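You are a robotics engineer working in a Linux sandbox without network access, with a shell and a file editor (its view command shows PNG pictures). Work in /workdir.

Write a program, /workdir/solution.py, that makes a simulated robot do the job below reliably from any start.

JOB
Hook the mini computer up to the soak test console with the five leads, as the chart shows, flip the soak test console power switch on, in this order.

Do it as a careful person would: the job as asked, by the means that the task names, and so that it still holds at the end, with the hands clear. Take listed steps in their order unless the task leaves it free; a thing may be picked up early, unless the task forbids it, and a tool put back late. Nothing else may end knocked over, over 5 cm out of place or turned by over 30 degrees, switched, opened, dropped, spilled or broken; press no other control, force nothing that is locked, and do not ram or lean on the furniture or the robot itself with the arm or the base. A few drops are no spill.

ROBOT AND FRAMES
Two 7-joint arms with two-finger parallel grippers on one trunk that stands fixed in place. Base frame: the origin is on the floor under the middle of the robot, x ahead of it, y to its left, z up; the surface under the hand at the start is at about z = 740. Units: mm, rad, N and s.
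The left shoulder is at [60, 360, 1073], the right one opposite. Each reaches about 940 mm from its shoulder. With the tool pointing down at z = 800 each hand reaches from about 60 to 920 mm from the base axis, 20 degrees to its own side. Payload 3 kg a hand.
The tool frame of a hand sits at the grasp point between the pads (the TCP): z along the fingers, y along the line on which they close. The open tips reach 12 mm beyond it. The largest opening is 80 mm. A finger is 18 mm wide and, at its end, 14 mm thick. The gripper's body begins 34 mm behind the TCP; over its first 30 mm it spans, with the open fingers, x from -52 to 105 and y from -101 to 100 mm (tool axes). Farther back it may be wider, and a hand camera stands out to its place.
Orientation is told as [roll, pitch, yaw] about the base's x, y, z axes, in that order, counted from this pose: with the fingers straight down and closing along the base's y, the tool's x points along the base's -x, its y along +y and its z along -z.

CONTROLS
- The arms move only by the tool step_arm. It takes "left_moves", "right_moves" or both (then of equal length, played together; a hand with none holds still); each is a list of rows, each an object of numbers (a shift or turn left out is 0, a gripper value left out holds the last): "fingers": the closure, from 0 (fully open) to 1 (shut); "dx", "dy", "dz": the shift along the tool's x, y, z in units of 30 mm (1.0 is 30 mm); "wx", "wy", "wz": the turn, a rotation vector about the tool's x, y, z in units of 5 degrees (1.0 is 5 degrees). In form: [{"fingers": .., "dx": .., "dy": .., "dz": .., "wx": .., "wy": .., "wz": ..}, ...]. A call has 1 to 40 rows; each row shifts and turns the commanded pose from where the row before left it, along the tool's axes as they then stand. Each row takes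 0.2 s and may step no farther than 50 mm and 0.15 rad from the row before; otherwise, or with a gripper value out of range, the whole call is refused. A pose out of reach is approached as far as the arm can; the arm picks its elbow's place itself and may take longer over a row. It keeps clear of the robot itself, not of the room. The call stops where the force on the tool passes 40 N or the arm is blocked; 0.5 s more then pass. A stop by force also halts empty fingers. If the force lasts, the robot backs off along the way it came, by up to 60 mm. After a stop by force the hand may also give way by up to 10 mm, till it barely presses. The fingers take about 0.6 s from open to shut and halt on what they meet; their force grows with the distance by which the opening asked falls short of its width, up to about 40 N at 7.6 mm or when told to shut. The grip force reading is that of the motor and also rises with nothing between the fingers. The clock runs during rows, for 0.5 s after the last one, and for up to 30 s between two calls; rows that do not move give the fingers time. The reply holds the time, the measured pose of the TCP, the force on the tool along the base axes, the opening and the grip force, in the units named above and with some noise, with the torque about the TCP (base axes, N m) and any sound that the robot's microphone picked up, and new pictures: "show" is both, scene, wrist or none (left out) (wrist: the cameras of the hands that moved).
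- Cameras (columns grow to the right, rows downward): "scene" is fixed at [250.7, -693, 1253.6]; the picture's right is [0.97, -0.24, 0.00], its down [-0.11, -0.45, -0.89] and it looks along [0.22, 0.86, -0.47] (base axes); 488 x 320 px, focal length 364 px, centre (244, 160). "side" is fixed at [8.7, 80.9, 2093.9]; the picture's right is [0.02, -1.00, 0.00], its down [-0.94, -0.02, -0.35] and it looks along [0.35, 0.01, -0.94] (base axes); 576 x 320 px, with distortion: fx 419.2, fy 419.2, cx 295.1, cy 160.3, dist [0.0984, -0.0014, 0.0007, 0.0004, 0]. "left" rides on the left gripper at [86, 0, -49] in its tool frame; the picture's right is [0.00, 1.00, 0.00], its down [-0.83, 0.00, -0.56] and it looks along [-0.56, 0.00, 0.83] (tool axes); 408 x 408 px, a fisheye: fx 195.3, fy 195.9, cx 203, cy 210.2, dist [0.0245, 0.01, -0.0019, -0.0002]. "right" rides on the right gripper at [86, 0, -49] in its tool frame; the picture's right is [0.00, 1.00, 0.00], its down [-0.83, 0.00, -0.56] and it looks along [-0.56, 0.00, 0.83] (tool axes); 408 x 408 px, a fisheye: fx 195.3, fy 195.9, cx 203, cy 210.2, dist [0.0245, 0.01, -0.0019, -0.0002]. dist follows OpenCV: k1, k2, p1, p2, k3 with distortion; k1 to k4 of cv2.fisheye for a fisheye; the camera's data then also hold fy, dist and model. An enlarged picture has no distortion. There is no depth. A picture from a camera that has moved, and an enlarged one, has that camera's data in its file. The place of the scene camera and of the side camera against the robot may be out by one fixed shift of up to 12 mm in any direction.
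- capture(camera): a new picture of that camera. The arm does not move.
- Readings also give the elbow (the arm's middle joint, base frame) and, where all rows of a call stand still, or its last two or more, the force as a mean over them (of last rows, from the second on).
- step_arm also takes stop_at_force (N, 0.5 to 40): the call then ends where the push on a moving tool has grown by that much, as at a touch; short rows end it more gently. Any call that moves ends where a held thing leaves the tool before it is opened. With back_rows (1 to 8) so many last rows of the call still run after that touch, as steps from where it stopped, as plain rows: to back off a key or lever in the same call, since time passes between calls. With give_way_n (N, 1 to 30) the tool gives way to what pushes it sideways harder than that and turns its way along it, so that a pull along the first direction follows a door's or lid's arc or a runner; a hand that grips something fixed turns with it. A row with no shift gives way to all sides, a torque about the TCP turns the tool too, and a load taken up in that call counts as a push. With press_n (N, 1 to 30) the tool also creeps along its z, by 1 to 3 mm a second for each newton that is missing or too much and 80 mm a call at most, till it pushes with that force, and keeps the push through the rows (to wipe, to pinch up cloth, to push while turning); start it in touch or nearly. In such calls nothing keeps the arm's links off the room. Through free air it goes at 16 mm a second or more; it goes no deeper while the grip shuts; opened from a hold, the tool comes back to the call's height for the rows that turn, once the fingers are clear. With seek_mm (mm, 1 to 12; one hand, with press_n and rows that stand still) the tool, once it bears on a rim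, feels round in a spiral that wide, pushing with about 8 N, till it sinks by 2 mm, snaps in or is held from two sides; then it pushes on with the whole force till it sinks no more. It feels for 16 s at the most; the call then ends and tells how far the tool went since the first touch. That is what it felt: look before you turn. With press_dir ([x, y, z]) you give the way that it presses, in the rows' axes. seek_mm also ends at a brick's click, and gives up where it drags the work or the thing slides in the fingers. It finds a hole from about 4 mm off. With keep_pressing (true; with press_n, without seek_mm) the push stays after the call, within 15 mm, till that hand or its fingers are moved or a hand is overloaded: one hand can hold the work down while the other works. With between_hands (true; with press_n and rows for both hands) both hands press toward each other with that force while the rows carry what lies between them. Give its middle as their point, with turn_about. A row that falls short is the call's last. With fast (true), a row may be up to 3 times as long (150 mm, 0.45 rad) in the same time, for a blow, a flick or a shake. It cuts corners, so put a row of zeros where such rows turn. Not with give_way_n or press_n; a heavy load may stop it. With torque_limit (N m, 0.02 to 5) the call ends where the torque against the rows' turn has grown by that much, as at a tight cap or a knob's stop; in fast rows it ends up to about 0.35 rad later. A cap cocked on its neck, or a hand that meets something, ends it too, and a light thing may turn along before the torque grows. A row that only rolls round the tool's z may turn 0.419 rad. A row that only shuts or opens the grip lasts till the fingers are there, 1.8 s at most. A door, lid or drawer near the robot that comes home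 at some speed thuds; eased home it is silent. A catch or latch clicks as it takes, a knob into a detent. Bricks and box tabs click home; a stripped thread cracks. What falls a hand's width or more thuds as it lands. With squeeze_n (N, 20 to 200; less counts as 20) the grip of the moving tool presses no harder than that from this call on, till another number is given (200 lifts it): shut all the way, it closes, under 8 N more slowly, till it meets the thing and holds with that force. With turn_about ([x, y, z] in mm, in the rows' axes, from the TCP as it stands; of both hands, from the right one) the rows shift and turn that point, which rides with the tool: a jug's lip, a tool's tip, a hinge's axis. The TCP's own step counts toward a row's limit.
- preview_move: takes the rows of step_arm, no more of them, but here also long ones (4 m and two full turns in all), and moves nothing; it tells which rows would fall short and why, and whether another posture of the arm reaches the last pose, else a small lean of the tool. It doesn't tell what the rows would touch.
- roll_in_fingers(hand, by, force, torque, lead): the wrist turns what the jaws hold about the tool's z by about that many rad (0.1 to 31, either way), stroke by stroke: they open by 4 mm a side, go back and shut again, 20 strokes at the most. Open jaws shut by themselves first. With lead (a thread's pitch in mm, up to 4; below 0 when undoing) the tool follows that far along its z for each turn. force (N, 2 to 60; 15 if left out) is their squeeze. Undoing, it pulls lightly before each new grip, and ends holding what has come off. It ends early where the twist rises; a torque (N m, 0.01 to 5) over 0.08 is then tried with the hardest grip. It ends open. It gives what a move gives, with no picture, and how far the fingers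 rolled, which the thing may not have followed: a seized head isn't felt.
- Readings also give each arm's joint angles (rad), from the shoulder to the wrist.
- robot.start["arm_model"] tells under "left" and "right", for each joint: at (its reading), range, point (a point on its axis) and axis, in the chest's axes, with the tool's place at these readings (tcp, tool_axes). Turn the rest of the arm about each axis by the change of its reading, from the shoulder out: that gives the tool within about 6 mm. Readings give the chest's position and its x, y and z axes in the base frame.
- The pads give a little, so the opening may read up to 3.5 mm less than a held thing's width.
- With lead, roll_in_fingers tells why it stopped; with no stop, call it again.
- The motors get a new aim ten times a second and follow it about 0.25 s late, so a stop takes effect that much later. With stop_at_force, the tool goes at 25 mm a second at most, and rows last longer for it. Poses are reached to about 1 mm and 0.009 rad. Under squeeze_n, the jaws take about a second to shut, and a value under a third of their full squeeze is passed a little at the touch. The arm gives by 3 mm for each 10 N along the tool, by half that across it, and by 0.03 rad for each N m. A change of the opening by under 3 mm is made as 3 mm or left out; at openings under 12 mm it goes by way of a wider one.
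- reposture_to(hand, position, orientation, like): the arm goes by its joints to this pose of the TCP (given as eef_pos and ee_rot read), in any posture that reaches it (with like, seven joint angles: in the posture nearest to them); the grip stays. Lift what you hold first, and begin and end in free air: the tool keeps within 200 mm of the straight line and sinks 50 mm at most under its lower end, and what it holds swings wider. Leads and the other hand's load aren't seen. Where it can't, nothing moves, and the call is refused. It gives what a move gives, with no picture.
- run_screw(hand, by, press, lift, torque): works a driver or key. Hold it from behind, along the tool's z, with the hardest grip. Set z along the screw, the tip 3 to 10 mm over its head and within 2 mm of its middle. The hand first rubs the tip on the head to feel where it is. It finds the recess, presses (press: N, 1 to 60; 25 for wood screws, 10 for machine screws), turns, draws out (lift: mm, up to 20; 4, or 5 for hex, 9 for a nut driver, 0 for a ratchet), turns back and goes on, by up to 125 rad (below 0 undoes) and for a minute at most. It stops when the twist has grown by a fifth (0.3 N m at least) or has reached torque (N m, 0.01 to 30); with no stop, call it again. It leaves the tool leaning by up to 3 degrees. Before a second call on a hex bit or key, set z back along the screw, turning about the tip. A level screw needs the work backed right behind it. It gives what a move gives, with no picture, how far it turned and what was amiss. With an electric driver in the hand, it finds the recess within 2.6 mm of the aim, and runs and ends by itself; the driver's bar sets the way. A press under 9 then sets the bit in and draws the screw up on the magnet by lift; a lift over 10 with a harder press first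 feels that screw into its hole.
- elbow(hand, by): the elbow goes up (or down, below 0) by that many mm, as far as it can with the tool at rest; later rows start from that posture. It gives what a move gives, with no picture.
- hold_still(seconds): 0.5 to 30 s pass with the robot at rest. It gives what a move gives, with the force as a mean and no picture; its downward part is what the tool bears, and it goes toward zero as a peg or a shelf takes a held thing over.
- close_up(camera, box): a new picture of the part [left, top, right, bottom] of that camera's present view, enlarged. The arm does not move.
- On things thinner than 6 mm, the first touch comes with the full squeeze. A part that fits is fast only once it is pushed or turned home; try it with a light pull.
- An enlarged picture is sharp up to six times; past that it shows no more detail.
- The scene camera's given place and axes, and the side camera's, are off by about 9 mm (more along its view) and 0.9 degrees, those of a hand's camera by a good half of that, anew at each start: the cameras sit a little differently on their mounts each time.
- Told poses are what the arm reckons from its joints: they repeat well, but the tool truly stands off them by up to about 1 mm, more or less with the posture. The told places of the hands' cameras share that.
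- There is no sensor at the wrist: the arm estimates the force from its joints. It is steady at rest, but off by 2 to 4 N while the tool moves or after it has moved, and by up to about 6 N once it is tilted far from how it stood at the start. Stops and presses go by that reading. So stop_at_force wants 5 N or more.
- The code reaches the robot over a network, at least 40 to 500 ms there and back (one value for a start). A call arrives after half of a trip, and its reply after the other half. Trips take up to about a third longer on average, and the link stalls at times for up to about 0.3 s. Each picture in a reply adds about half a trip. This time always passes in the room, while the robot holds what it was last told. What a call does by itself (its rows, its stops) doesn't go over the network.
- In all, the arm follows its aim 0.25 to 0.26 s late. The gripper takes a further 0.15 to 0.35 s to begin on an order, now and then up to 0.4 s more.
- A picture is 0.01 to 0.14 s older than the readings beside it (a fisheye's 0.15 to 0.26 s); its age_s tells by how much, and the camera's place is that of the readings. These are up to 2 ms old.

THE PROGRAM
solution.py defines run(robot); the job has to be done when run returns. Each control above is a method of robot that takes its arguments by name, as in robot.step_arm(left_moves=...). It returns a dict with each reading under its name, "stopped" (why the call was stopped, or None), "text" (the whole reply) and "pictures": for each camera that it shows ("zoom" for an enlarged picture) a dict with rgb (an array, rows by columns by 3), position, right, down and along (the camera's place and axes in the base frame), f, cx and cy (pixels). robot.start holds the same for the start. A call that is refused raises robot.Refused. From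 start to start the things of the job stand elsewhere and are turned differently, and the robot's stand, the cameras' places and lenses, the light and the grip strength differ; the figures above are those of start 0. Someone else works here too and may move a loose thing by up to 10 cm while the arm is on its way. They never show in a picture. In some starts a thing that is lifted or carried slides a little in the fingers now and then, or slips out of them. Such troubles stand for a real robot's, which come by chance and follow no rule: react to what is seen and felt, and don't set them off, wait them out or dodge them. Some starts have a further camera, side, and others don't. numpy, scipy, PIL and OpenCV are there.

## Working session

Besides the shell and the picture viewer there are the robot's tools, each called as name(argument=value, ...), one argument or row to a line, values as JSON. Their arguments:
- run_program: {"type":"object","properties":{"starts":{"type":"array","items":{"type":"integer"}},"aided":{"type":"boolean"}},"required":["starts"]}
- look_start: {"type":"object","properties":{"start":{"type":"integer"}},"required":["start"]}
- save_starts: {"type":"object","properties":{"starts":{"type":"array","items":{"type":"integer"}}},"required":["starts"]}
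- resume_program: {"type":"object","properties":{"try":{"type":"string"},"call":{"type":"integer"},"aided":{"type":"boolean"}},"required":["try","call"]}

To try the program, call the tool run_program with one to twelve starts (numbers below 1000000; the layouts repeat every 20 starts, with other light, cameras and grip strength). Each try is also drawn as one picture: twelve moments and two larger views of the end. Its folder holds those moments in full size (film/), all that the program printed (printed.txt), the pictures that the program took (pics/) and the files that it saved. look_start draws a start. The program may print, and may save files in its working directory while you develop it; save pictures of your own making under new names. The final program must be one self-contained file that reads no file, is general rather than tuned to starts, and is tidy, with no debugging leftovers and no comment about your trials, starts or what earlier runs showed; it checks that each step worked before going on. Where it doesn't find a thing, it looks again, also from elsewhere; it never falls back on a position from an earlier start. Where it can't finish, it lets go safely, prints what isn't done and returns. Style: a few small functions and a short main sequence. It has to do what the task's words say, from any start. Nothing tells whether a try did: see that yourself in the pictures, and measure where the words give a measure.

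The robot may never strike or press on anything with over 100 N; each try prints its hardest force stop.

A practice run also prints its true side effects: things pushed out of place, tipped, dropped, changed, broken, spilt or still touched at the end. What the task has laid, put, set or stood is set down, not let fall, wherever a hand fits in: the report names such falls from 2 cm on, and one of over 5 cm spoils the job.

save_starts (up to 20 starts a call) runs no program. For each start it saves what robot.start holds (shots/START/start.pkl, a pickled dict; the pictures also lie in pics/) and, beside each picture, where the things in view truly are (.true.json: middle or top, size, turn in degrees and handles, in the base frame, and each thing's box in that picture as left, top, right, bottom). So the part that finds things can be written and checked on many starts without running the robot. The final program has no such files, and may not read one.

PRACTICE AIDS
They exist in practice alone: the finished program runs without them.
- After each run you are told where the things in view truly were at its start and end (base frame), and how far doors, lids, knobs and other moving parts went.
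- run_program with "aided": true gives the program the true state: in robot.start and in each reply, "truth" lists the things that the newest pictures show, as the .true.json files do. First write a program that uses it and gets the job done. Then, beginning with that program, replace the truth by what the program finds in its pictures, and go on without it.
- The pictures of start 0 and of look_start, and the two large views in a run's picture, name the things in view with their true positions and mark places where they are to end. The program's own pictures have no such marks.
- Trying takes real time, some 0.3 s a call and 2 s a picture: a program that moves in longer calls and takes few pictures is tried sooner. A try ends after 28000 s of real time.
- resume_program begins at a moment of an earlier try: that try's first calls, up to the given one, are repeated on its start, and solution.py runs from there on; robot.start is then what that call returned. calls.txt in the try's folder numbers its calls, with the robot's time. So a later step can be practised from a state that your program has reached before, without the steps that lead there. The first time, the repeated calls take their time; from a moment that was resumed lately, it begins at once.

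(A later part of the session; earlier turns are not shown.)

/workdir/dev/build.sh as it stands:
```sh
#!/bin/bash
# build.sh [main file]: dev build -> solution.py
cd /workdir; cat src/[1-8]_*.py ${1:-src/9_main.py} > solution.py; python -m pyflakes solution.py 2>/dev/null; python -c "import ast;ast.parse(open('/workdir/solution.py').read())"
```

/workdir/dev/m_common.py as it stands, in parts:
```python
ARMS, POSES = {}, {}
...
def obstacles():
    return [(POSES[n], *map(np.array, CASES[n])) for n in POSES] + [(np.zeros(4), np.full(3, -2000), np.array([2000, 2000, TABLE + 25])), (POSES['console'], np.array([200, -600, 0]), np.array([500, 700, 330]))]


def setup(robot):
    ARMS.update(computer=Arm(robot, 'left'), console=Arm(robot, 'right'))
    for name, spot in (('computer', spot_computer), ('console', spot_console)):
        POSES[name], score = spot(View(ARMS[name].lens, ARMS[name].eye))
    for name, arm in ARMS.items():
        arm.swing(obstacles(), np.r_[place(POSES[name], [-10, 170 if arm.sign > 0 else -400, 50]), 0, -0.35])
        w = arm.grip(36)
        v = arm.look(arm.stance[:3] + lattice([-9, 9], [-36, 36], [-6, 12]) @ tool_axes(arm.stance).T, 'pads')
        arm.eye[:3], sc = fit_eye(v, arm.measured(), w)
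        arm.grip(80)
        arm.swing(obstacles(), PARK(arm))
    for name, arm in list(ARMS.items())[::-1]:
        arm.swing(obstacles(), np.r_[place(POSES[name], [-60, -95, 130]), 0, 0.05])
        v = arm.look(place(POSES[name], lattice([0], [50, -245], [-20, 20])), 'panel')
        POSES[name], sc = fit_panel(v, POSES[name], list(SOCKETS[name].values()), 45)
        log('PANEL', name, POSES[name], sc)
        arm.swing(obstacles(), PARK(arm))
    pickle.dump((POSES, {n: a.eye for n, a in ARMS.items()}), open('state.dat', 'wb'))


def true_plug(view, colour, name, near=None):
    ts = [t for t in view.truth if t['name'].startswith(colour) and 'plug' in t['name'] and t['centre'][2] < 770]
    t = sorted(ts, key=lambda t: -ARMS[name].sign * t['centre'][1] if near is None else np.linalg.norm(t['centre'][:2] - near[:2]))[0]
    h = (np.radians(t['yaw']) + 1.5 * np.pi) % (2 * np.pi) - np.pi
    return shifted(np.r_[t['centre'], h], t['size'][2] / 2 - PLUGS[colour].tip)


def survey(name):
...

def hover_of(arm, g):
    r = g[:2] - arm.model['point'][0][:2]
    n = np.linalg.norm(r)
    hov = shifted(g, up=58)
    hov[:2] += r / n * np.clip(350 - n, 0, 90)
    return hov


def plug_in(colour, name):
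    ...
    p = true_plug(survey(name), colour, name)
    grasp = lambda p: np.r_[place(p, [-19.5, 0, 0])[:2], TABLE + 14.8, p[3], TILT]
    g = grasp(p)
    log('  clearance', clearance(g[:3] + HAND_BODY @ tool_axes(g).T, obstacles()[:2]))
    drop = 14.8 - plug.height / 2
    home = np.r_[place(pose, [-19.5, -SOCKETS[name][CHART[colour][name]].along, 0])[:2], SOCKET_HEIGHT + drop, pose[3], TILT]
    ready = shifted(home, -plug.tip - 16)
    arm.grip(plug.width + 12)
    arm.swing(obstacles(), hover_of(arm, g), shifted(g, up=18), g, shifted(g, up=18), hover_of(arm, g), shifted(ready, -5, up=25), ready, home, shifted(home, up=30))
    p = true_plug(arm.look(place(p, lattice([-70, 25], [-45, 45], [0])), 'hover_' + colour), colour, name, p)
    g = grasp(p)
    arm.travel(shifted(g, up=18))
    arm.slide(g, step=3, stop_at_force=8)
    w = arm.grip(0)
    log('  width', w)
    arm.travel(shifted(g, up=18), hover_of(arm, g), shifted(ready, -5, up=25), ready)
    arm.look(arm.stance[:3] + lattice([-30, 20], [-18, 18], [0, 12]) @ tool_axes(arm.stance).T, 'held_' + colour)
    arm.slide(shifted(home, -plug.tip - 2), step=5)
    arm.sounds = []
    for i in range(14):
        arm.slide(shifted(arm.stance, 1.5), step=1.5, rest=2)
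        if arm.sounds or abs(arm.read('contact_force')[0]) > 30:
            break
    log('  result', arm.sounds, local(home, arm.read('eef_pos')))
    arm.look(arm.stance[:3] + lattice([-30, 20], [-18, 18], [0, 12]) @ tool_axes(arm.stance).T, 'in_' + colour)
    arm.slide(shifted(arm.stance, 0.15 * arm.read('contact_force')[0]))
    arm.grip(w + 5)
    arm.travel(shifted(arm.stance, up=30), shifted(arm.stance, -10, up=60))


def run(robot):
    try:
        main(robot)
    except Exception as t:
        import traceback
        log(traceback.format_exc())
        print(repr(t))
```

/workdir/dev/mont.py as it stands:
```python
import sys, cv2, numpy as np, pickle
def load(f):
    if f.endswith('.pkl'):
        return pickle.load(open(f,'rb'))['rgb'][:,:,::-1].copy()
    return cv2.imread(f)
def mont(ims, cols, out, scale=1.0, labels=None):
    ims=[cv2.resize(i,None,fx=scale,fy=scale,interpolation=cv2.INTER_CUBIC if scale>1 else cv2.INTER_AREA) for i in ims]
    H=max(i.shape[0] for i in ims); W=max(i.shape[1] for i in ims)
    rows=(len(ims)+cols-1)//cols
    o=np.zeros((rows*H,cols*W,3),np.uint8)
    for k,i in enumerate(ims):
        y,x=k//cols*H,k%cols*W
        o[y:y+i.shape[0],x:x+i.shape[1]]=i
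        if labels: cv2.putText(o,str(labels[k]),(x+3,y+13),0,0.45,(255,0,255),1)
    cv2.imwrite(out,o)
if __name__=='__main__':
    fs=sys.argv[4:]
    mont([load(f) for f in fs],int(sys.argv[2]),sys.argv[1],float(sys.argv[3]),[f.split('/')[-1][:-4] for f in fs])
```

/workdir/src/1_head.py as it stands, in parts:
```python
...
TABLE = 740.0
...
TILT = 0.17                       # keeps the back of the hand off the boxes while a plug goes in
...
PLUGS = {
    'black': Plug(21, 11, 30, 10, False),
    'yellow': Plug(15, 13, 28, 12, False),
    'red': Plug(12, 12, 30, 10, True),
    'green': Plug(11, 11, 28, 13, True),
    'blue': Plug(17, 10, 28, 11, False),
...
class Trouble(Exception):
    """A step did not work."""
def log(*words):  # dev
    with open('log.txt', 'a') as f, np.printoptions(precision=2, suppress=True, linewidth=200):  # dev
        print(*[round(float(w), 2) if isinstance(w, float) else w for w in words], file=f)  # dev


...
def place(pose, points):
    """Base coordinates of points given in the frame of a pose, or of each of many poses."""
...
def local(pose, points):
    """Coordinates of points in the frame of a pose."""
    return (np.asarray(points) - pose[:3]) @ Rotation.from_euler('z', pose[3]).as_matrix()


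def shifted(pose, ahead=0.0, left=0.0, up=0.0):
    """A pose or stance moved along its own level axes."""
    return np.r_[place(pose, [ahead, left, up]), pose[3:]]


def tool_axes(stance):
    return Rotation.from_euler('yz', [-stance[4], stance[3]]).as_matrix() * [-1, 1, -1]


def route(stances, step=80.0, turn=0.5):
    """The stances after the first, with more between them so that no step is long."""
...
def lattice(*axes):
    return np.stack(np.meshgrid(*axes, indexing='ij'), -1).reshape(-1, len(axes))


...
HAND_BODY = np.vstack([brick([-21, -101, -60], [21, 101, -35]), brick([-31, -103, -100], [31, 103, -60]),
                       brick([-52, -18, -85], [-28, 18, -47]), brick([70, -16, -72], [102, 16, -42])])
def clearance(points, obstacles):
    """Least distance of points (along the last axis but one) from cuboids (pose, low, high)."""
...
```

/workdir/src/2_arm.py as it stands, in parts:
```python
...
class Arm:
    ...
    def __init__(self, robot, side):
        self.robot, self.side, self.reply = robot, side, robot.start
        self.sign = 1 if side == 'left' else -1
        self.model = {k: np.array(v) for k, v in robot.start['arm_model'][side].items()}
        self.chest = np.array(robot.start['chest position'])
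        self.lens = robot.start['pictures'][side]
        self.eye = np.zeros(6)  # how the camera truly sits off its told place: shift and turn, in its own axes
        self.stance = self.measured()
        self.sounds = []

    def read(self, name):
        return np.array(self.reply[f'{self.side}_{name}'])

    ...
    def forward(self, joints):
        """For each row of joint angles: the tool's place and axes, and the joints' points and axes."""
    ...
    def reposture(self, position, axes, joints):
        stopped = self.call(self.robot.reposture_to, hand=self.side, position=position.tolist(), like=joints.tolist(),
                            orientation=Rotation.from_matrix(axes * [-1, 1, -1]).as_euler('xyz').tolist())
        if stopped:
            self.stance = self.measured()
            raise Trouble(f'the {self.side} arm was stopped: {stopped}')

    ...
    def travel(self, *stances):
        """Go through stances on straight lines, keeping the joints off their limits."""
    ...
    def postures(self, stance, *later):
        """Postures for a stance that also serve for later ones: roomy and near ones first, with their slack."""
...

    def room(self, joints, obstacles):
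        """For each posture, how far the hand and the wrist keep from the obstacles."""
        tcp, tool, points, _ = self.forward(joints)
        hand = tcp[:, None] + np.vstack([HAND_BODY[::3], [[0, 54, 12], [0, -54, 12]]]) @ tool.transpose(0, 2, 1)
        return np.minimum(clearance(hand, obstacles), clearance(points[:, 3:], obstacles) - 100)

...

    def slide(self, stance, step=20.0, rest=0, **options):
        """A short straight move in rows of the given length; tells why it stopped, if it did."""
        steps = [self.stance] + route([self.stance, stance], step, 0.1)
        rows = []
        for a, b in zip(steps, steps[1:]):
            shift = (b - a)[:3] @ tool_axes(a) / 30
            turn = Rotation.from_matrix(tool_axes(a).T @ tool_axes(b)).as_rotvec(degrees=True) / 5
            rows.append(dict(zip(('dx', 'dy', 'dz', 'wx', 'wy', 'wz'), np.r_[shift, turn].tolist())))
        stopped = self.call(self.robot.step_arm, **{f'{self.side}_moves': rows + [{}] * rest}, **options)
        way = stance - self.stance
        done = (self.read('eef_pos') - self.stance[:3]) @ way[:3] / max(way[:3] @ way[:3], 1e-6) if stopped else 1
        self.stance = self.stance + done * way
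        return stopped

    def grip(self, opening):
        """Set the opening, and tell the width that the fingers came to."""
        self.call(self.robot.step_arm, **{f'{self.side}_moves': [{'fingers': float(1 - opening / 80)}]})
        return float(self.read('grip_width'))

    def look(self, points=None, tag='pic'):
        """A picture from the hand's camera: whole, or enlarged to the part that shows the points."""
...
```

View /workdir/v/a.png

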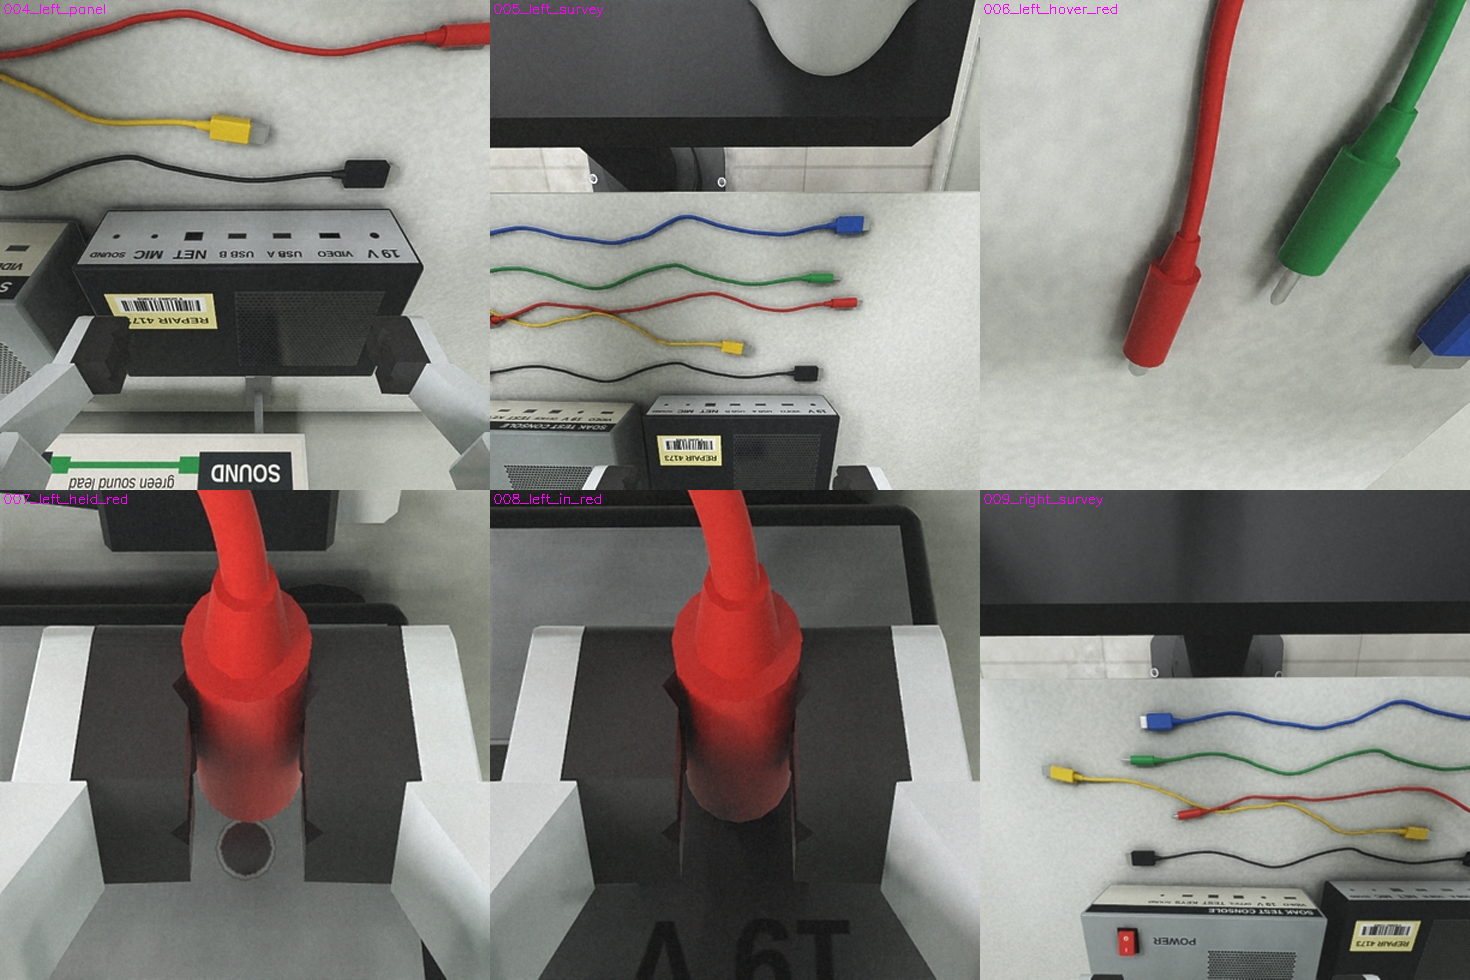

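```bash
cd /workdir
python - <<'E'
import re
s=open('src/2_arm.py').read()
old=s[s.index("    def room(self"):s.index("    def slide(self")]
new='''    def bones(self, joints):
        """For each posture, points along the arm from the elbow to the hand."""
        tcp, tool, points, _ = self.forward(joints)
        knots = [points[:, 3], points[:, 5], tcp - 220 * tool[:, :, 2], tcp - 60 * tool[:, :, 2]]
        return np.concatenate([np.linspace(a, b, 4, axis=1) for a, b in zip(knots, knots[1:])], 1)

    def room(self, joints, obstacles):
        """For each posture, how far the hand and the wrist keep from the obstacles and from the other arm."""
        tcp, tool, points, _ = self.forward(joints)
        hand = tcp[:, None] + np.vstack([HAND_BODY[::3], [[0, 54, 12], [0, -54, 12]]]) @ tool.transpose(0, 2, 1)
        other = self.other.bones(self.other.read('joint angles')[None])[0]
        apart = np.linalg.norm(self.bones(joints)[:, :, None] - other, axis=-1).min((1, 2))
        return np.min([clearance(hand, obstacles), clearance(points[:, 3:], obstacles) - 100, apart - 200], axis=0)

    def ways(self, obstacles, goals, chance):
        """Clear ways by the joints to one of the goal postures, the direct ones first: the postures to pass."""
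        now = self.read('joint angles')
        for attempt in range(200 * bool(len(goals))):
            goal, detour = goals[attempt % len(goals)], attempt >= len(goals)
            via = (now + goal) / 2 + detour * chance.normal(0, 0.2 + attempt / 400, 7)
            count = int(max(abs(via - now).max(), abs(goal - via).max()) / 0.7) + 1
            path = np.vstack([np.linspace(now, via, 6 * count, endpoint=False), np.linspace(via, goal, 6 * count + 1)])
            room, slack = self.room(path, obstacles), self.slack(path)
            ramp = np.arange(len(path)) - 3.0
            needed = np.minimum(np.minimum(room[0] + ramp, room[-1] + ramp[::-1]), 25)
            if (room > needed).all() and slack.min() > min(slack[0] - 0.01, 0):
                log('  way', 'attempt', attempt, 'dist', np.linalg.norm(goal - now), 'slack', slack[-1], 'room', room.min())  # dev
                return path[6::6] if count > 1 or detour else path[-1:]
        raise Trouble(f'the {self.side} arm finds no clear way')

    def swing(self, obstacles, stance, *later):
        """Go to a stance by the joints, into a posture that also serves for later ones."""
        goals, chance = self.postures(stance, *later)[0][:8], np.random.default_rng(0)
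        log('  swing', stance, len(goals))  # dev
        for left in (3, 2, 1, 0):
            way = self.ways(obstacles, goals, chance)
            try:
                for tcp, tool, joints in zip(*self.forward(way[:-1])[:2], way) if len(way) > 1 else ():
                    self.reposture(tcp, tool, joints)
                self.reposture(stance[:3], tool_axes(stance), way[-1])
                self.stance = stance.copy()
                return
            except Trouble as t:
                log('  REFUSED', t)  # dev
                if not left:
                    raise
                goals = np.roll(goals, -2, axis=0)

'''
s=s.replace(old,new).replace("        self.sounds = []\n","        self.sounds = []\n        self.other = None\n")
open('src/2_arm.py','w').write(s)
s=open('dev/m_common.py').read()
s=s.replace("    for name, spot in","    ARMS['computer'].other, ARMS['console'].other = ARMS['console'], ARMS['computer']\n    for name, spot in",1)
s=s.replace("def run(robot):",'''def drag(colour, name, far=115, tilt=0.45, depth=2.0):
    arm, pose, plug = ARMS[name], POSES[name], PLUGS[colour]
    p = true_plug(survey(name), colour, name)
    log('DRAG', colour, name, local(pose, p[:3]), p[3])
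    top = shifted(p, -plug.body / 2, up=plug.height / 2)
    g = shifted(np.r_[top[:3], pose[3], tilt], 2, up=14.8)
    for i in range(8):
        c = clearance(g[:3] + HAND_BODY @ tool_axes(g).T, obstacles()[:2])
        if c > 3:
            break
        g = shifted(g, -1)
    end = shifted(g, -far - local(pose, top[:3])[0])
    log('  clear', c, i, g, end)
    arm.grip(0)
    arm.swing(obstacles(), shifted(g, -20, up=100), shifted(g, up=12), g, end, shifted(end, up=60))
    arm.travel(shifted(g, up=12))
    arm.look(place(p, lattice([-70, 25], [-45, 45], [0])), 'pre_' + colour)
    arm.slide(shifted(g, up=-4), step=2, stop_at_force=5)
    arm.slide(np.r_[g[:2], min(arm.stance[2], g[2] - depth), g[3:]], step=2, rest=2)
    end[2] = arm.stance[2]
    for st in route([arm.stance, end], 30):
        arm.slide(st, step=8)
    arm.look(arm.stance[:3] + lattice([-40, 40], [-70, 70], [12]) @ tool_axes(arm.stance).T, 'post_' + colour)
    arm.travel(shifted(end, up=60))
    p = true_plug(survey(name), colour, name)
    log('AFTER', colour, name, local(pose, p[:3]), p[3])


def run(robot):''')
open('dev/m_common.py','w').write(s)
E
cat > /tmp/m.py <<'E'


def main(robot):
    setup(robot)
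    drag('yellow', 'computer')
    drag('black', 'computer')
    drag('black', 'console')
E
cat dev/m_common.py /tmp/m.py > dev/m_x.py; dev/build.sh dev/m_x.py
```

```text
(no output)
```

run_program(
  starts=[8],
  aided=true,
)

```text
start 8: the program ran to its end; ended at 121 s after 92 calls; force stops 0; side effects: none; picture: runs/015_start8/film.png
truly, at the start (base frame, mm): red power lead middle [354.0, 169.0, 743.0]; red power plug middle [351.0, 406.0, 746.0], turned 3.0 degrees; red power plug middle [374.0, -67.0, 746.0], turned -171.0 degrees; black video lead middle [446.0, 128.0, 742.0]; black video plug middle [447.0, 366.0, 745.0], turned 0.0 degrees; black video plug middle [446.0, -111.0, 745.0], turned 180.0 degrees; blue usb lead middle [269.0, 163.0, 742.0]; blue usb plug middle [263.0, 400.0, 745.0], turned 1.0 degrees; blue usb plug middle [274.0, -74.0, 745.0], turned -179.0 degrees; yellow network lead middle [372.0, 31.0, 742.0]; yellow network plug middle [409.0, 264.0, 746.0], turned -9.0 degrees; yellow network plug middle [333.0, -203.0, 746.0], turned 168.0 degrees; green sound lead middle [319.0, 137.0, 742.0]; green sound plug middle [321.0, 376.0, 745.0], turned -1.0 degrees; green sound plug middle [317.0, -102.0, 745.0], turned 179.0 degrees; soak test console power switch middle [521.0, -113.0, 839.0], turned to -0.0 degrees (shut 0.0, open 26.0)
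truly, at the end (base frame, mm): red power lead middle [354.0, 169.0, 743.0]; red power plug middle [351.0, 406.0, 746.0], turned 3.0 degrees; red power plug middle [374.0, -67.0, 746.0], turned -171.0 degrees; black video lead middle [439.0, 128.0, 742.0]; black video plug middle [422.0, 366.0, 745.0], turned 8.0 degrees; black video plug middle [422.0, -109.0, 745.0], turned 170.0 degrees; blue usb lead middle [269.0, 163.0, 742.0]; blue usb plug middle [263.0, 400.0, 745.0], turned 1.0 degrees; blue usb plug middle [274.0, -74.0, 745.0], turned -179.0 degrees; yellow network lead middle [371.0, 32.0, 742.0]; yellow network plug middle [400.0, 268.0, 746.0], turned -5.0 degrees; yellow network plug middle [333.0, -203.0, 746.0], turned 168.0 degrees; green sound lead middle [319.0, 137.0, 742.0]; green sound plug middle [321.0, 376.0, 745.0], turned -1.0 degrees; green sound plug middle [317.0, -102.0, 745.0], turned 179.0 degrees; soak test console power switch middle [521.0, -113.0, 839.0], turned to -0.0 degrees (shut 0.0, open 26.0)
truly, parts that move: soak test console power switch turns from 0 (shut) to 26 (open) degrees: -0 at the start, -0 to -0 on the way, -0 at the end
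```

```bash
cd /workdir; sed -n '/DRAG/,$p' runs/015_start8/log.txt | grep -v -e repo -e swing -e hold| cut -c1-100; python dev/mont.py v/a.png 3 1.0 runs/015_start8/*pre_*.pkl runs/015_start8/*post_*.pkl
```

```text
DRAG yellow computer [-62.98 -93.65 -36.  ] 1.41
  clear 41.12 0 [410.92 263.52 767.3    0.01   0.45] [361.16 263.26 767.3    0.01   0.45]
    l step 39.2 [ 404.3  271.3 1021.9] [ 0.    0.25 -0.  ] F [-0.3  0.6  1.6] w 0.0 q [-1.   -0.89  
  way attempt 0 dist 2.11 slack 0.19 room 62.67
  pic 6 pre_yellow
    l step 47.8 [410.4 263.9 768. ] [-0.   -0.45  0.01] F [-0.3  0.2 -1. ] w 0.0 q [-1.26 -0.95  2.1
    l step 49.2 [410.4 263.9 767.9] [-0.   -0.45  0.01] F [ 0.4 -0.4  7.4] w 0.0 q [-1.26 -0.95  2.1
    l step 50.7 [385.9 263.4 765.3] [-0.   -0.45  0.01] F [-2.3 -0.2 -0.1] w 0.0 q [-1.19 -0.94  2.1
    l step 52.1 [361.1 262.8 765.3] [-0.   -0.45  0.  ] F [ 1.   0.  -1.5] w 0.0 q [-1.13 -0.9   2.1
  pic 7 post_yellow
  way attempt 0 dist 2.37 slack 0.53 room 42.96
  pic 8 survey
AFTER yellow computer [-72.89 -89.48 -36.  ] 1.48
  way attempt 0 dist 0.02 slack 0.52 room 163.84
  pic 9 survey
DRAG black computer [-26.56  10.33 -37.  ] 1.57
  clear 13.88 0 [449.   366.51 765.3    0.01   0.45] [360.63 366.06 765.3    0.01   0.45]
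    l step 64.5 [ 404.2  270.8 1021.8] [0.   0.25 0.  ] F [0.1 1.2 1.6] w 0.0 q [-0.92 -0.78  1.04  
  way attempt 0 dist 2.16 slack 0.21 room 50.62
  pic 10 pre_black
    l step 73.1 [449.1 366.9 766.1] [ 0.   -0.45  0.  ] F [-2.9  0.   4.4] w 0.0 q [-1.68 -0.9   2.0
    l step 74.5 [449.  366.9 765.9] [ 0.   -0.45  0.  ] F [-1.1  0.2 10.8] w 0.0 q [-1.68 -0.9   2.0
    l step 75.9 [420.  366.  766.7] [ 0.01 -0.45  0.  ] F [ 0.9 -2.5 13.9] w 0.0 q [-1.6  -0.89  2.0
    l step 77.3 [390.5 366.4 763. ] [ 0.   -0.45  0.  ] F [-1.2  0.2  0.1] w 0.0 q [-1.55 -0.86  2.0
    l step 78.8 [361.1 366.  763.2] [ 0.   -0.45  0.  ] F [-1.   0.  -0.3] w 0.0 q [-1.48 -0.84  2.0
  pic 11 post_black
  way attempt 0 dist 2.54 slack 0.53 room 35.4
  pic 12 survey
AFTER black computer [-53.71  10.32 -37.  ] 1.71
  way attempt 0 dist 0.66 slack 0.53 room 152.47
  way attempt 0 dist 1.3 slack 0.89 room 71.24
  pic 13 survey
DRAG black console [ -36.88 -220.86  -36.62] -1.57
  clear 8.87 0 [ 448.   -111.55  765.3    -0.02    0.45] [ 370.27 -109.65  765.3    -0.02    0.45]
    r step 96.5 [ 416.1   -5.2 1021.9] [ 0.    0.25 -0.  ] F [ 1.2  0.3 -0.1] w 0.0 q [0.47 0.02 0.2
  way attempt 0 dist 2.95 slack 0.33 room 54.6
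  pic 14 pre_black
    r step 109.1 [ 447.8 -110.7  766. ] [ 0.   -0.45 -0.03] F [-1.9  0.   1.3] w 0.0 q [-1.14 -1.08 
    r step 110.5 [ 446.9 -110.9  765.9] [ 0.   -0.45 -0.03] F [-1.9 -0.2  5.6] w 0.0 q [-1.14 -1.08 
    r step 111.9 [ 422.9 -111.1  766.3] [-0.   -0.45 -0.02] F [ 2.9 -1.2  9.6] w 0.0 q [-1.08 -1.05 
    r step 113.3 [ 396.3 -109.9  762.9] [ 0.   -0.45 -0.03] F [ 0.7 -1.1 -1.4] w 0.0 q [-1.02 -1.03 
    r step 114.8 [ 370.7 -109.5  763.1] [ 0.   -0.45 -0.03] F [ 0.8 -0.5 -0.6] w 0.0 q [-0.96 -0.99 
  pic 15 post_black
  way attempt 0 dist 1.81 slack 0.95 room 46.77
  pic 16 survey
AFTER black console [ -63.62 -219.28  -36.62] -1.75
```

View /workdir/v/a.png

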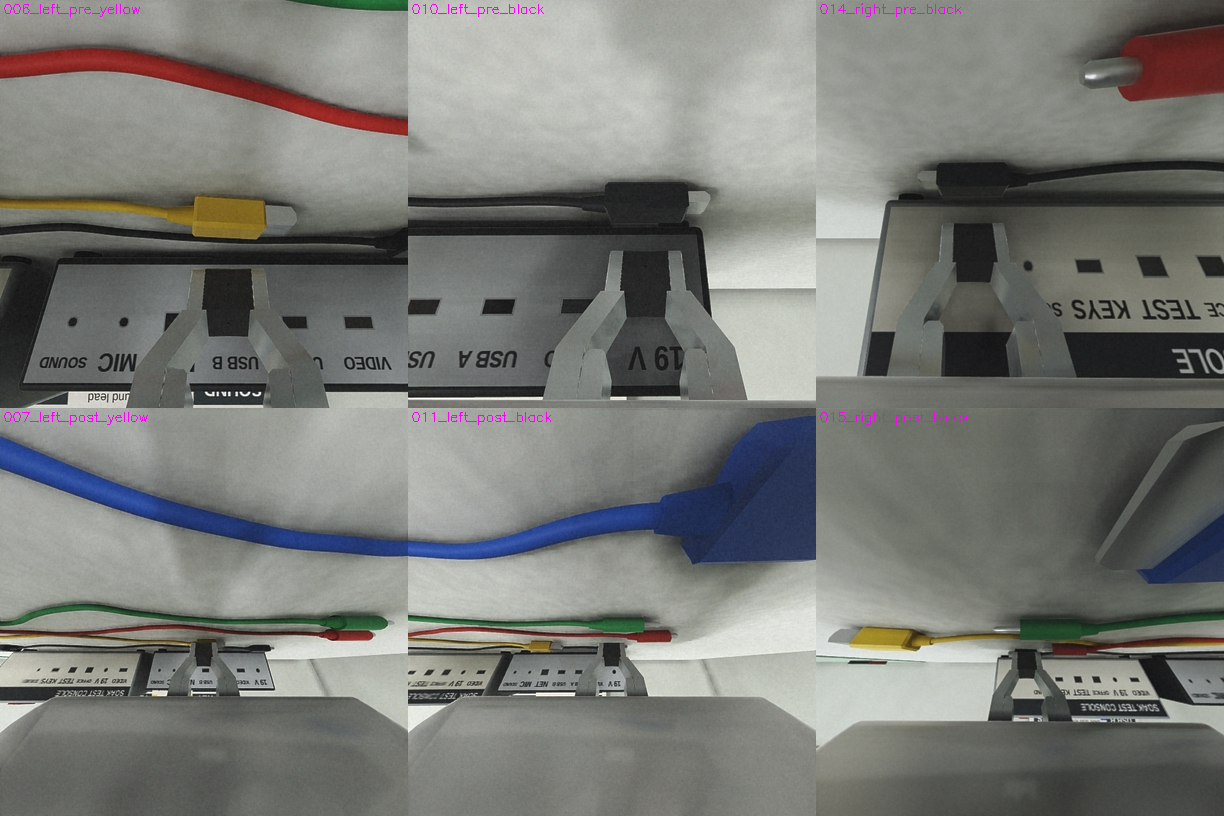

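```bash
cd /workdir; python - <<'E'
s=open('dev/m_common.py').read()
s=s.replace('''    for st in route([arm.stance, end], 30):
        arm.slide(st, step=8)
''','''    for st in route([arm.stance, end], 8)[:6]:
        arm.slide(st, step=8)
        q = true_plug(arm.look(arm.stance[:3] + lattice([-10, 10], [-32, 32], [12]) @ tool_axes(arm.stance).T, 'mid_' + colour), colour, name, p)
        log('    plug', q, 'rel', q[:3] - arm.read('eef_pos'))
''')
open('dev/m_common.py','w').write(s)
E
cat > /tmp/m.py <<'E'


def main(robot):
    setup(robot)
    drag('yellow', 'computer')
    drag('black', 'computer')
E
cat dev/m_common.py /tmp/m.py > dev/m_x.py; dev/build.sh dev/m_x.py
```

```text
(no output)
```

run_program(
  starts=[8],
  aided=true,
)

```text
start 8: the program ran to its end; ended at 105 s after 99 calls; force stops 0; side effects: none; picture: runs/016_start8/film.png
truly, at the start (base frame, mm): red power lead middle [354.0, 169.0, 743.0]; red power plug middle [351.0, 406.0, 746.0], turned 3.0 degrees; red power plug middle [374.0, -67.0, 746.0], turned -171.0 degrees; black video lead middle [446.0, 128.0, 742.0]; black video plug middle [447.0, 366.0, 745.0], turned 0.0 degrees; black video plug middle [446.0, -111.0, 745.0], turned 180.0 degrees; blue usb lead middle [269.0, 163.0, 742.0]; blue usb plug middle [263.0, 400.0, 745.0], turned 1.0 degrees; blue usb plug middle [274.0, -74.0, 745.0], turned -179.0 degrees; yellow network lead middle [372.0, 31.0, 742.0]; yellow network plug middle [409.0, 264.0, 746.0], turned -9.0 degrees; yellow network plug middle [333.0, -203.0, 746.0], turned 168.0 degrees; green sound lead middle [319.0, 137.0, 742.0]; green sound plug middle [321.0, 376.0, 745.0], turned -1.0 degrees; green sound plug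 middle [317.0, -102.0, 745.0], turned 179.0 degrees; soak test console power switch middle [521.0, -113.0, 839.0], turned to -0.0 degrees (shut 0.0, open 26.0)
truly, at the end (base frame, mm): red power lead middle [354.0, 169.0, 743.0]; red power plug middle [351.0, 406.0, 746.0], turned 3.0 degrees; red power plug middle [374.0, -67.0, 746.0], turned -171.0 degrees; black video lead middle [438.0, 128.0, 742.0]; black video plug middle [409.0, 366.0, 745.0], turned 8.0 degrees; black video plug middle [446.0, -111.0, 745.0], turned 180.0 degrees; blue usb lead middle [269.0, 163.0, 742.0]; blue usb plug middle [263.0, 400.0, 745.0], turned 1.0 degrees; blue usb plug middle [274.0, -74.0, 745.0], turned -179.0 degrees; yellow network lead middle [369.0, 32.0, 742.0]; yellow network plug middle [389.0, 269.0, 746.0], turned -1.0 degrees; yellow network plug middle [333.0, -203.0, 746.0], turned 168.0 degrees; green sound lead middle [319.0, 137.0, 742.0]; green sound plug middle [321.0, 376.0, 745.0], turned -1.0 degrees; green sound plug middle [317.0, -102.0, 745.0], turned 179.0 degrees; soak test console power switch middle [521.0, -113.0, 839.0], turned to -0.0 degrees (shut 0.0, open 26.0)
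truly, parts that move: soak test console power switch turns from 0 (shut) to 26 (open) degrees: -0 at the start, -0 to -0 on the way, -0 at the end
```

```bash
cd /workdir; sed -n '/DRAG/,$p' runs/016_start8/log.txt | grep -v -e repo -e swing -e hold -e pic -e way | cut -c1-86; python dev/mont.py v/a.png 6 0.6 runs/016_start8/*mid_*.pkl; python -c "
import pickle,glob
print([t for t in pickle.load(open(sorted(glob.glob('runs/016_start8/*mid_y*.pkl'))[-1],'rb'))['truth'] if 'yellow' in t['name']])"
```

```text
DRAG yellow computer [-63.13 -93.44 -35.78] 1.41
  clear 41.36 0 [410.92 263.52 767.3    0.01   0.45] [361.32 263.26 767.3    0.01   0.
    l step 37.1 [ 404.5  270.8 1021.2] [0.   0.25 0.  ] F [0.6 1.6 2. ] w 0.0 q [-1.  
    l step 45.7 [410.9 263.9 767.8] [-0.   -0.45  0.01] F [-1.3 -0.1 -1.9] w 0.0 q [-1
    l step 47.1 [410.9 263.8 767.7] [-0.   -0.46  0.01] F [-0.4  0.   4. ] w 0.0 q [-1
    l step 47.9 [405.2 263.5 767.9] [-0.   -0.46  0.01] F [ 4.5 -1.5  8.6] w 0.0 q [-1
    plug [405.88 278.37 747.     1.43] rel [  0.98  14.77 -20.9 ]
    l step 50.0 [397.2 263.5 768. ] [ 0.   -0.45  0.01] F [1.4 1.3 9.1] w 0.0 q [-1.22
    plug [397.41 278.43 746.     1.47] rel [  0.11  14.93 -21.9 ]
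    l step 52.2 [390.4 263.9 768.6] [ 0.   -0.45  0.01] F [1.8 0.7 8.1] w 0.0 q [-1.2 
    plug [390.47 279.49 748.     1.54] rel [  0.07  15.59 -20.6 ]
    l step 54.3 [382.3 262.9 766.9] [ 0.   -0.45  0.01] F [-1.2 -2.   4.8] w 0.0 q [-1
    plug [390.24 281.5  746.     1.55] rel [  7.94  18.6  -20.9 ]
    l step 56.4 [375.1 263.7 765.5] [ 0.   -0.45  0.01] F [-1.4 -0.9 -0.2] w 0.0 q [-1
    plug [389.24 282.5  746.     1.55] rel [ 14.04  18.8  -19.7 ]
    l step 58.5 [368.7 263.4 765.6] [ 0.   -0.45  0.01] F [ 0.  -0.3  0.5] w 0.0 q [-1
    plug [389.24 282.5  746.     1.55] rel [ 20.44  19.2  -19.6 ]
AFTER yellow computer [-84.98 -88.16 -35.78] 1.55
DRAG black computer [-26.71  10.54 -36.78] 1.57
  clear 14.14 0 [449.   366.51 765.3    0.01   0.45] [360.79 366.06 765.3    0.01   0.
    l step 72.3 [ 404.2  270.8 1021.6] [ 0.    0.25 -0.  ] F [-0.2  0.2  1.3] w 0.0 q 
    l step 80.8 [449.  366.4 765.9] [-0.   -0.45  0.01] F [-1.5  0.1 -0.2] w 0.0 q [-1
    l step 82.2 [448.5 366.4 765.9] [-0.   -0.45  0.01] F [-3.2 -1.5 11.8] w 0.0 q [-1
    l step 83.0 [442.6 366.4 765.8] [-0.   -0.46  0.01] F [ 3.1 -1.6  8. ] w 0.0 q [-1
    plug [441.73 381.5  745.     1.59] rel [ -0.97  15.1  -20.8 ]
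    l step 85.2 [435.  366.3 765.7] [-0.   -0.46  0.01] F [ 4.3 -1.2  9.3] w 0.0 q [-1
    plug [435.46 381.49 745.     1.61] rel [  0.46  15.19 -20.7 ]
    l step 87.3 [428.5 366.1 765.9] [-0.   -0.46  0.01] F [ 4.7 -0.2  9.9] w 0.0 q [-1
    plug [429.19 381.48 745.     1.62] rel [  0.69  15.38 -20.9 ]
    l step 89.4 [421.3 366.1 765.9] [-0.   -0.46  0.01] F [4.8 0.8 8.9] w 0.0 q [-1.61
    plug [421.92 381.46 745.     1.64] rel [  0.62  15.36 -20.9 ]
    l step 91.5 [412.7 365.6 765.8] [-0.   -0.46  0.01] F [ 2.5 -0.6 10.8] w 0.0 q [-1
    plug [413.38 381.42 745.     1.68] rel [  0.68  15.82 -20.8 ]
    l step 93.6 [406.5 365.7 766. ] [ 0.   -0.46  0.01] F [ 4.9 -1.4 11.9] w 0.0 q [-1
    plug [408.11 381.38 746.     1.69] rel [  1.61  15.68 -20.  ]
AFTER black computer [-66.87  10.6  -36.78] 1.71
[{'name': 'yellow network lead', 'centre': [369.0, 32.0, 742.0], 'corners': [[388.0, 245.0, 746.0], [338.0, -180.0, 747.0], [338.0, -180.0, 747.0], [388.0, 245.0, 746.0]], 'top_z': 747.0}, {'name': 'yellow network plug', 'centre': [389.0, 269.0, 746.0], 'size': [15.0, 13.0, 51.0], 'yaw': -1.0, 'tilt': 90, 'foot_top_z': [740.0, 753.0]}, {'name': 'yellow network plug', 'centre': [333.0, -203.0, 746.0], 'size': [15.0, 13.0, 51.0], 'yaw': 168.0, 'tilt': 90, 'foot_top_z': [740.0, 753.0]}]
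```

View /workdir/v/a.png

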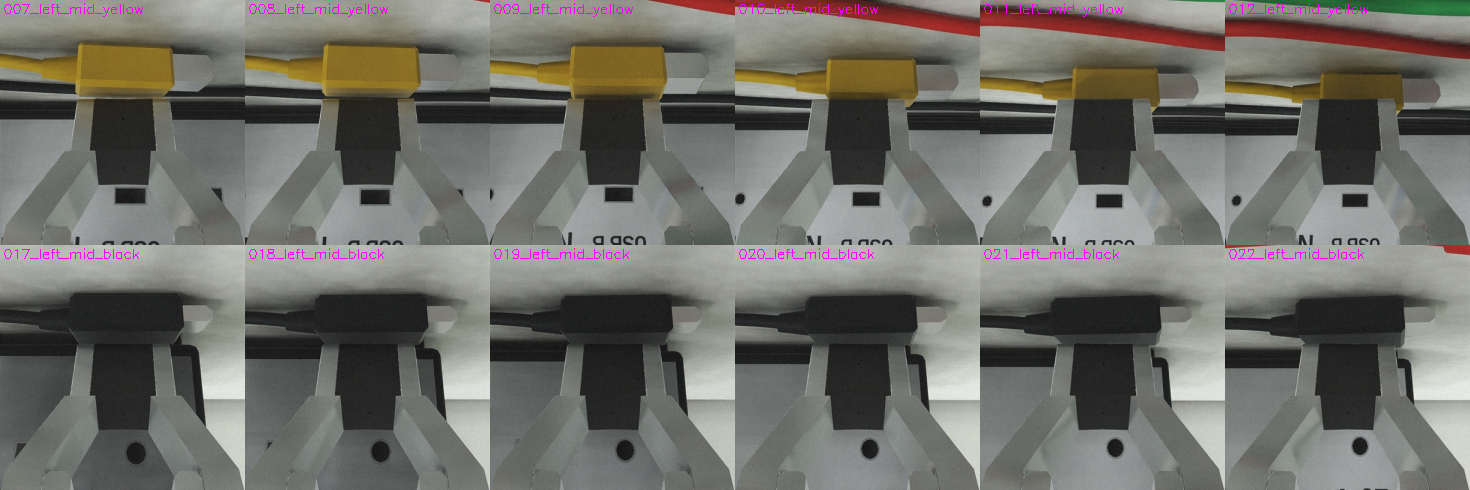

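```bash
cd /workdir
python - <<'E'
s=open('dev/m_common.py').read()
a=s.index("def drag("); b=s.index("def run(robot):")
s=s[:a]+'''def hand_room(stance):
    tips = lattice([-9, 9], [-14, 14], [-30, -10, 12])
    return clearance(stance[:3] + np.vstack([HAND_BODY, tips]) @ tool_axes(stance).T, obstacles()[:2])


def tip_at(point, heading, tilt):
    """Stance with the closed fingertips' near edge at a point."""
    stance = np.r_[point, heading, tilt]
    stance[:3] -= tool_axes(stance) @ [9, 0, 12]
    return stance


def rake(colour, name, p, far):
    arm, pose, plug = ARMS[name], POSES[name], PLUGS[colour]
    log('RAKE', colour, name, local(pose, p[:3]), p[3], far)
    at = shifted(p, -plug.body * 0.7)
    behind = plug.width / 2 + 3 + 14 * abs(np.cos(p[3] - pose[3]))
    options = [(behind, 4.5, t) for t in (0.2, 0.3, 0.4, 0.45)] + [(e, plug.height, 0.5) for e in np.arange(plug.width / 2 - 4, -5, -1)]
    for e, h, tilt in options:
        g = tip_at(place(np.r_[at[:2], TABLE, pose[3]], [e, 0, h]), pose[3], tilt)
        if hand_room(g) > 2.5:
            break
    pressing = h > 5
    way = 30 if pressing else far + 18 + local(pose, at[:3])[0] + e - plug.width / 2
    end = shifted(g, -way)
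    if not pressing:
        end = tip_at(end[:3] + tool_axes(end) @ [9, 0, 12], pose[3], 0.2)
    log('  option', e, h, tilt, hand_room(g), g, end)
    arm.grip(0)
    arm.swing(obstacles(), shifted(g, -20, up=100), shifted(g, up=15), g, end, shifted(end, up=60))
    arm.travel(shifted(g, up=15))
    arm.slide(shifted(g, up=-1.5 * pressing), step=2, stop_at_force=6)
    if pressing:
        arm.slide(np.r_[g[:2], g[2] - 1.5, g[3:]])
        end[2] = arm.stance[2]
    arm.slide(end, step=8)
    arm.slide(shifted(end, 3, up=14))
    if not pressing:
        back = tip_at(place(np.r_[at[:2], TABLE, pose[3]], [-way + e - plug.width - 18 - 10, 0, 4.5]), pose[3], 0.1)
        arm.slide(shifted(back, up=14))
        arm.slide(back, step=2, stop_at_force=6)
        arm.slide(shifted(arm.stance, 28), step=8)
        arm.slide(shifted(arm.stance, -3, up=14))
    arm.travel(shifted(arm.stance, up=50))


def grasp_of(p):
    return np.r_[place(p, [-19.5, 0, 0])[:2], TABLE + 14.8, p[3], TILT]


def do_side(name, order):
    for i in range(12):
        v = survey(name)
        ps = {c: true_plug(v, c, name) for c in order}
        d = {c: -local(POSES[name], shifted(ps[c], -19.5)[:3]) for c in ps}
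        log('STATE', name, {c: (int(d[c][0]), int(d[c][1]), int(np.degrees(ps[c][3])), int(hand_room(grasp_of(ps[c])))) for c in ps})
        want = {}
        for c in sorted(ps, key=lambda c: d[c][0]):
            need = [112] * bool(hand_room(grasp_of(ps[c])) < 4) + [want.get(o, d[o][0]) + 40 for o in want if abs(d[o][1] - d[c][1]) < 55]
            if need and max(need) > d[c][0] + 5:
                want[c] = max(need)
        if not want:
            break
        c = list(want)[-1]
        rake(c, name, ps[c], want[c])
    for c in order:
        plug_in(c, name)


'''+s[b:]
s=s.replace("""    ts = [t for t in view.truth if t['name'].startswith(colour) and 'plug' in t['name'] and t['centre'][2] < 770]""","""    ts = [t for t in view.truth if t['name'].startswith(colour) and 'plug' in t['name'] and t['centre'][2] < 775]""")
s=s.replace("""    arm.swing(obstacles(), hover_of(arm, g), shifted(g, up=18)""","""    arm.swing(obstacles(), hover_of(arm, g, 40), hover_of(arm, g), shifted(g, up=18)""")
s=s.replace("""    p = true_plug(arm.look(place(p, lattice([-70""","""    arm.travel(hover_of(arm, g))
    p = true_plug(arm.look(place(p, lattice([-70""")
s=s.replace("""def hover_of(arm, g):""","def hover_of(arm, g, more=0):").replace("hov = shifted(g, up=58)","hov = shifted(g, up=58 + more)").replace("np.clip(350 - n, 0, 90)","np.clip(350 + more / 2 - n, 0, 110)")
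s=s.replace("""    arm.slide(shifted(home, -plug.tip - 2), step=5)
    arm.sounds = []
    for i in range(14):
        arm.slide(shifted(arm.stance, 1.5), step=1.5, rest=2)
        if arm.sounds or abs(arm.read('contact_force')[0]) > 30:
            break
""","""    arm.slide(shifted(home, -plug.tip - 2), step=5)
    arm.sounds = []
    for i in range(14):
        arm.slide(shifted(arm.stance, 2), step=1, rest=2)
        if arm.sounds or abs(arm.read('contact_force')[0]) > 32:
            break
""")
s=s.replace("log('  result', arm.sounds, local(home, arm.read('eef_pos')))","log('  RESULT', colour, name, arm.sounds, local(home, arm.read('eef_pos')), arm.read('contact_force'), 'width', w)")
open('dev/m_common.py','w').write(s)
E
cat > /tmp/m.py <<'E'


def main(robot):
    setup(robot)
    do_side('computer', ['green', 'yellow', 'blue', 'black', 'red'])
    do_side('console', ['black', 'red', 'yellow', 'blue', 'green'])
    survey('console')
E
cat dev/m_common.py /tmp/m.py > dev/m_x.py; dev/build.sh dev/m_x.py
```

```text
(no output)
```

run_program(
  starts=[8],
  aided=true,
)

```text
start 8: the program ran to its end; ended at 37 s after 27 calls; force stops 0; side effects: none; picture: runs/017_start8/film.png
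truly, at the start (base frame, mm): red power lead middle [354.0, 169.0, 743.0]; red power plug middle [351.0, 406.0, 746.0], turned 3.0 degrees; red power plug middle [374.0, -67.0, 746.0], turned -171.0 degrees; black video lead middle [446.0, 128.0, 742.0]; black video plug middle [447.0, 366.0, 745.0], turned 0.0 degrees; black video plug middle [446.0, -111.0, 745.0], turned 180.0 degrees; blue usb lead middle [269.0, 163.0, 742.0]; blue usb plug middle [263.0, 400.0, 745.0], turned 1.0 degrees; blue usb plug middle [274.0, -74.0, 745.0], turned -179.0 degrees; yellow network lead middle [372.0, 31.0, 742.0]; yellow network plug middle [409.0, 264.0, 746.0], turned -9.0 degrees; yellow network plug middle [333.0, -203.0, 746.0], turned 168.0 degrees; green sound lead middle [319.0, 137.0, 742.0]; green sound plug middle [321.0, 376.0, 745.0], turned -1.0 degrees; green sound plug middle [317.0, -102.0, 745.0], turned 179.0 degrees; soak test console power switch middle [521.0, -113.0, 839.0], turned to -0.0 degrees (shut 0.0, open 26.0)
truly, at the end (base frame, mm): red power lead middle [354.0, 169.0, 743.0]; red power plug middle [351.0, 406.0, 746.0], turned 3.0 degrees; red power plug middle [374.0, -67.0, 746.0], turned -171.0 degrees; black video lead middle [446.0, 128.0, 742.0]; black video plug middle [447.0, 366.0, 745.0], turned 0.0 degrees; black video plug middle [446.0, -111.0, 745.0], turned 180.0 degrees; blue usb lead middle [269.0, 163.0, 742.0]; blue usb plug middle [263.0, 400.0, 745.0], turned 1.0 degrees; blue usb plug middle [274.0, -74.0, 745.0], turned -179.0 degrees; yellow network lead middle [372.0, 31.0, 742.0]; yellow network plug middle [409.0, 264.0, 746.0], turned -9.0 degrees; yellow network plug middle [333.0, -203.0, 746.0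], turned 168.0 degrees; green sound lead middle [319.0, 137.0, 742.0]; green sound plug middle [321.0, 376.0, 745.0], turned -1.0 degrees; green sound plug middle [317.0, -102.0, 745.0], turned 179.0 degrees; soak test console power switch middle [521.0, -113.0, 839.0], turned to -0.0 degrees (shut 0.0, open 26.0)
truly, parts that move: soak test console power switch turns from 0 (shut) to 26 (open) degrees: -0 at the start, -0 to -0 on the way, -0 at the end
Trouble('the left arm finds no clear way')
```

```bash
cd /workdir; grep -e '^[A-Z]' -e RESULT -e option -e REFUSED -e 'clearance' runs/017_start8/log.txt | cut -c1-200; python dev/mont.py v/a.png 5 0.75 runs/017_start8/*survey.pkl
```

```text
PANEL console [488.27  93.48 781.82  -0.02] 0.6823914
PANEL computer [473.85 371.34 781.37   0.01] 0.6986763
STATE computer {'green': (152, 0, 89, 49), 'yellow': (66, 112, 81, -27), 'blue': (210, -23, 90, 107), 'black': (26, 9, 90, -27), 'red': (122, -30, 93, 17)}
RAKE blue computer [-210.83   43.42  -36.37] 1.59 232
  option 11.66 4.5 0.2 150.89 [281.2  394.01 758.05   0.01   0.2 ] [238.65 393.75 758.05   0.01   0.2 ]
Traceback (most recent call last):
```

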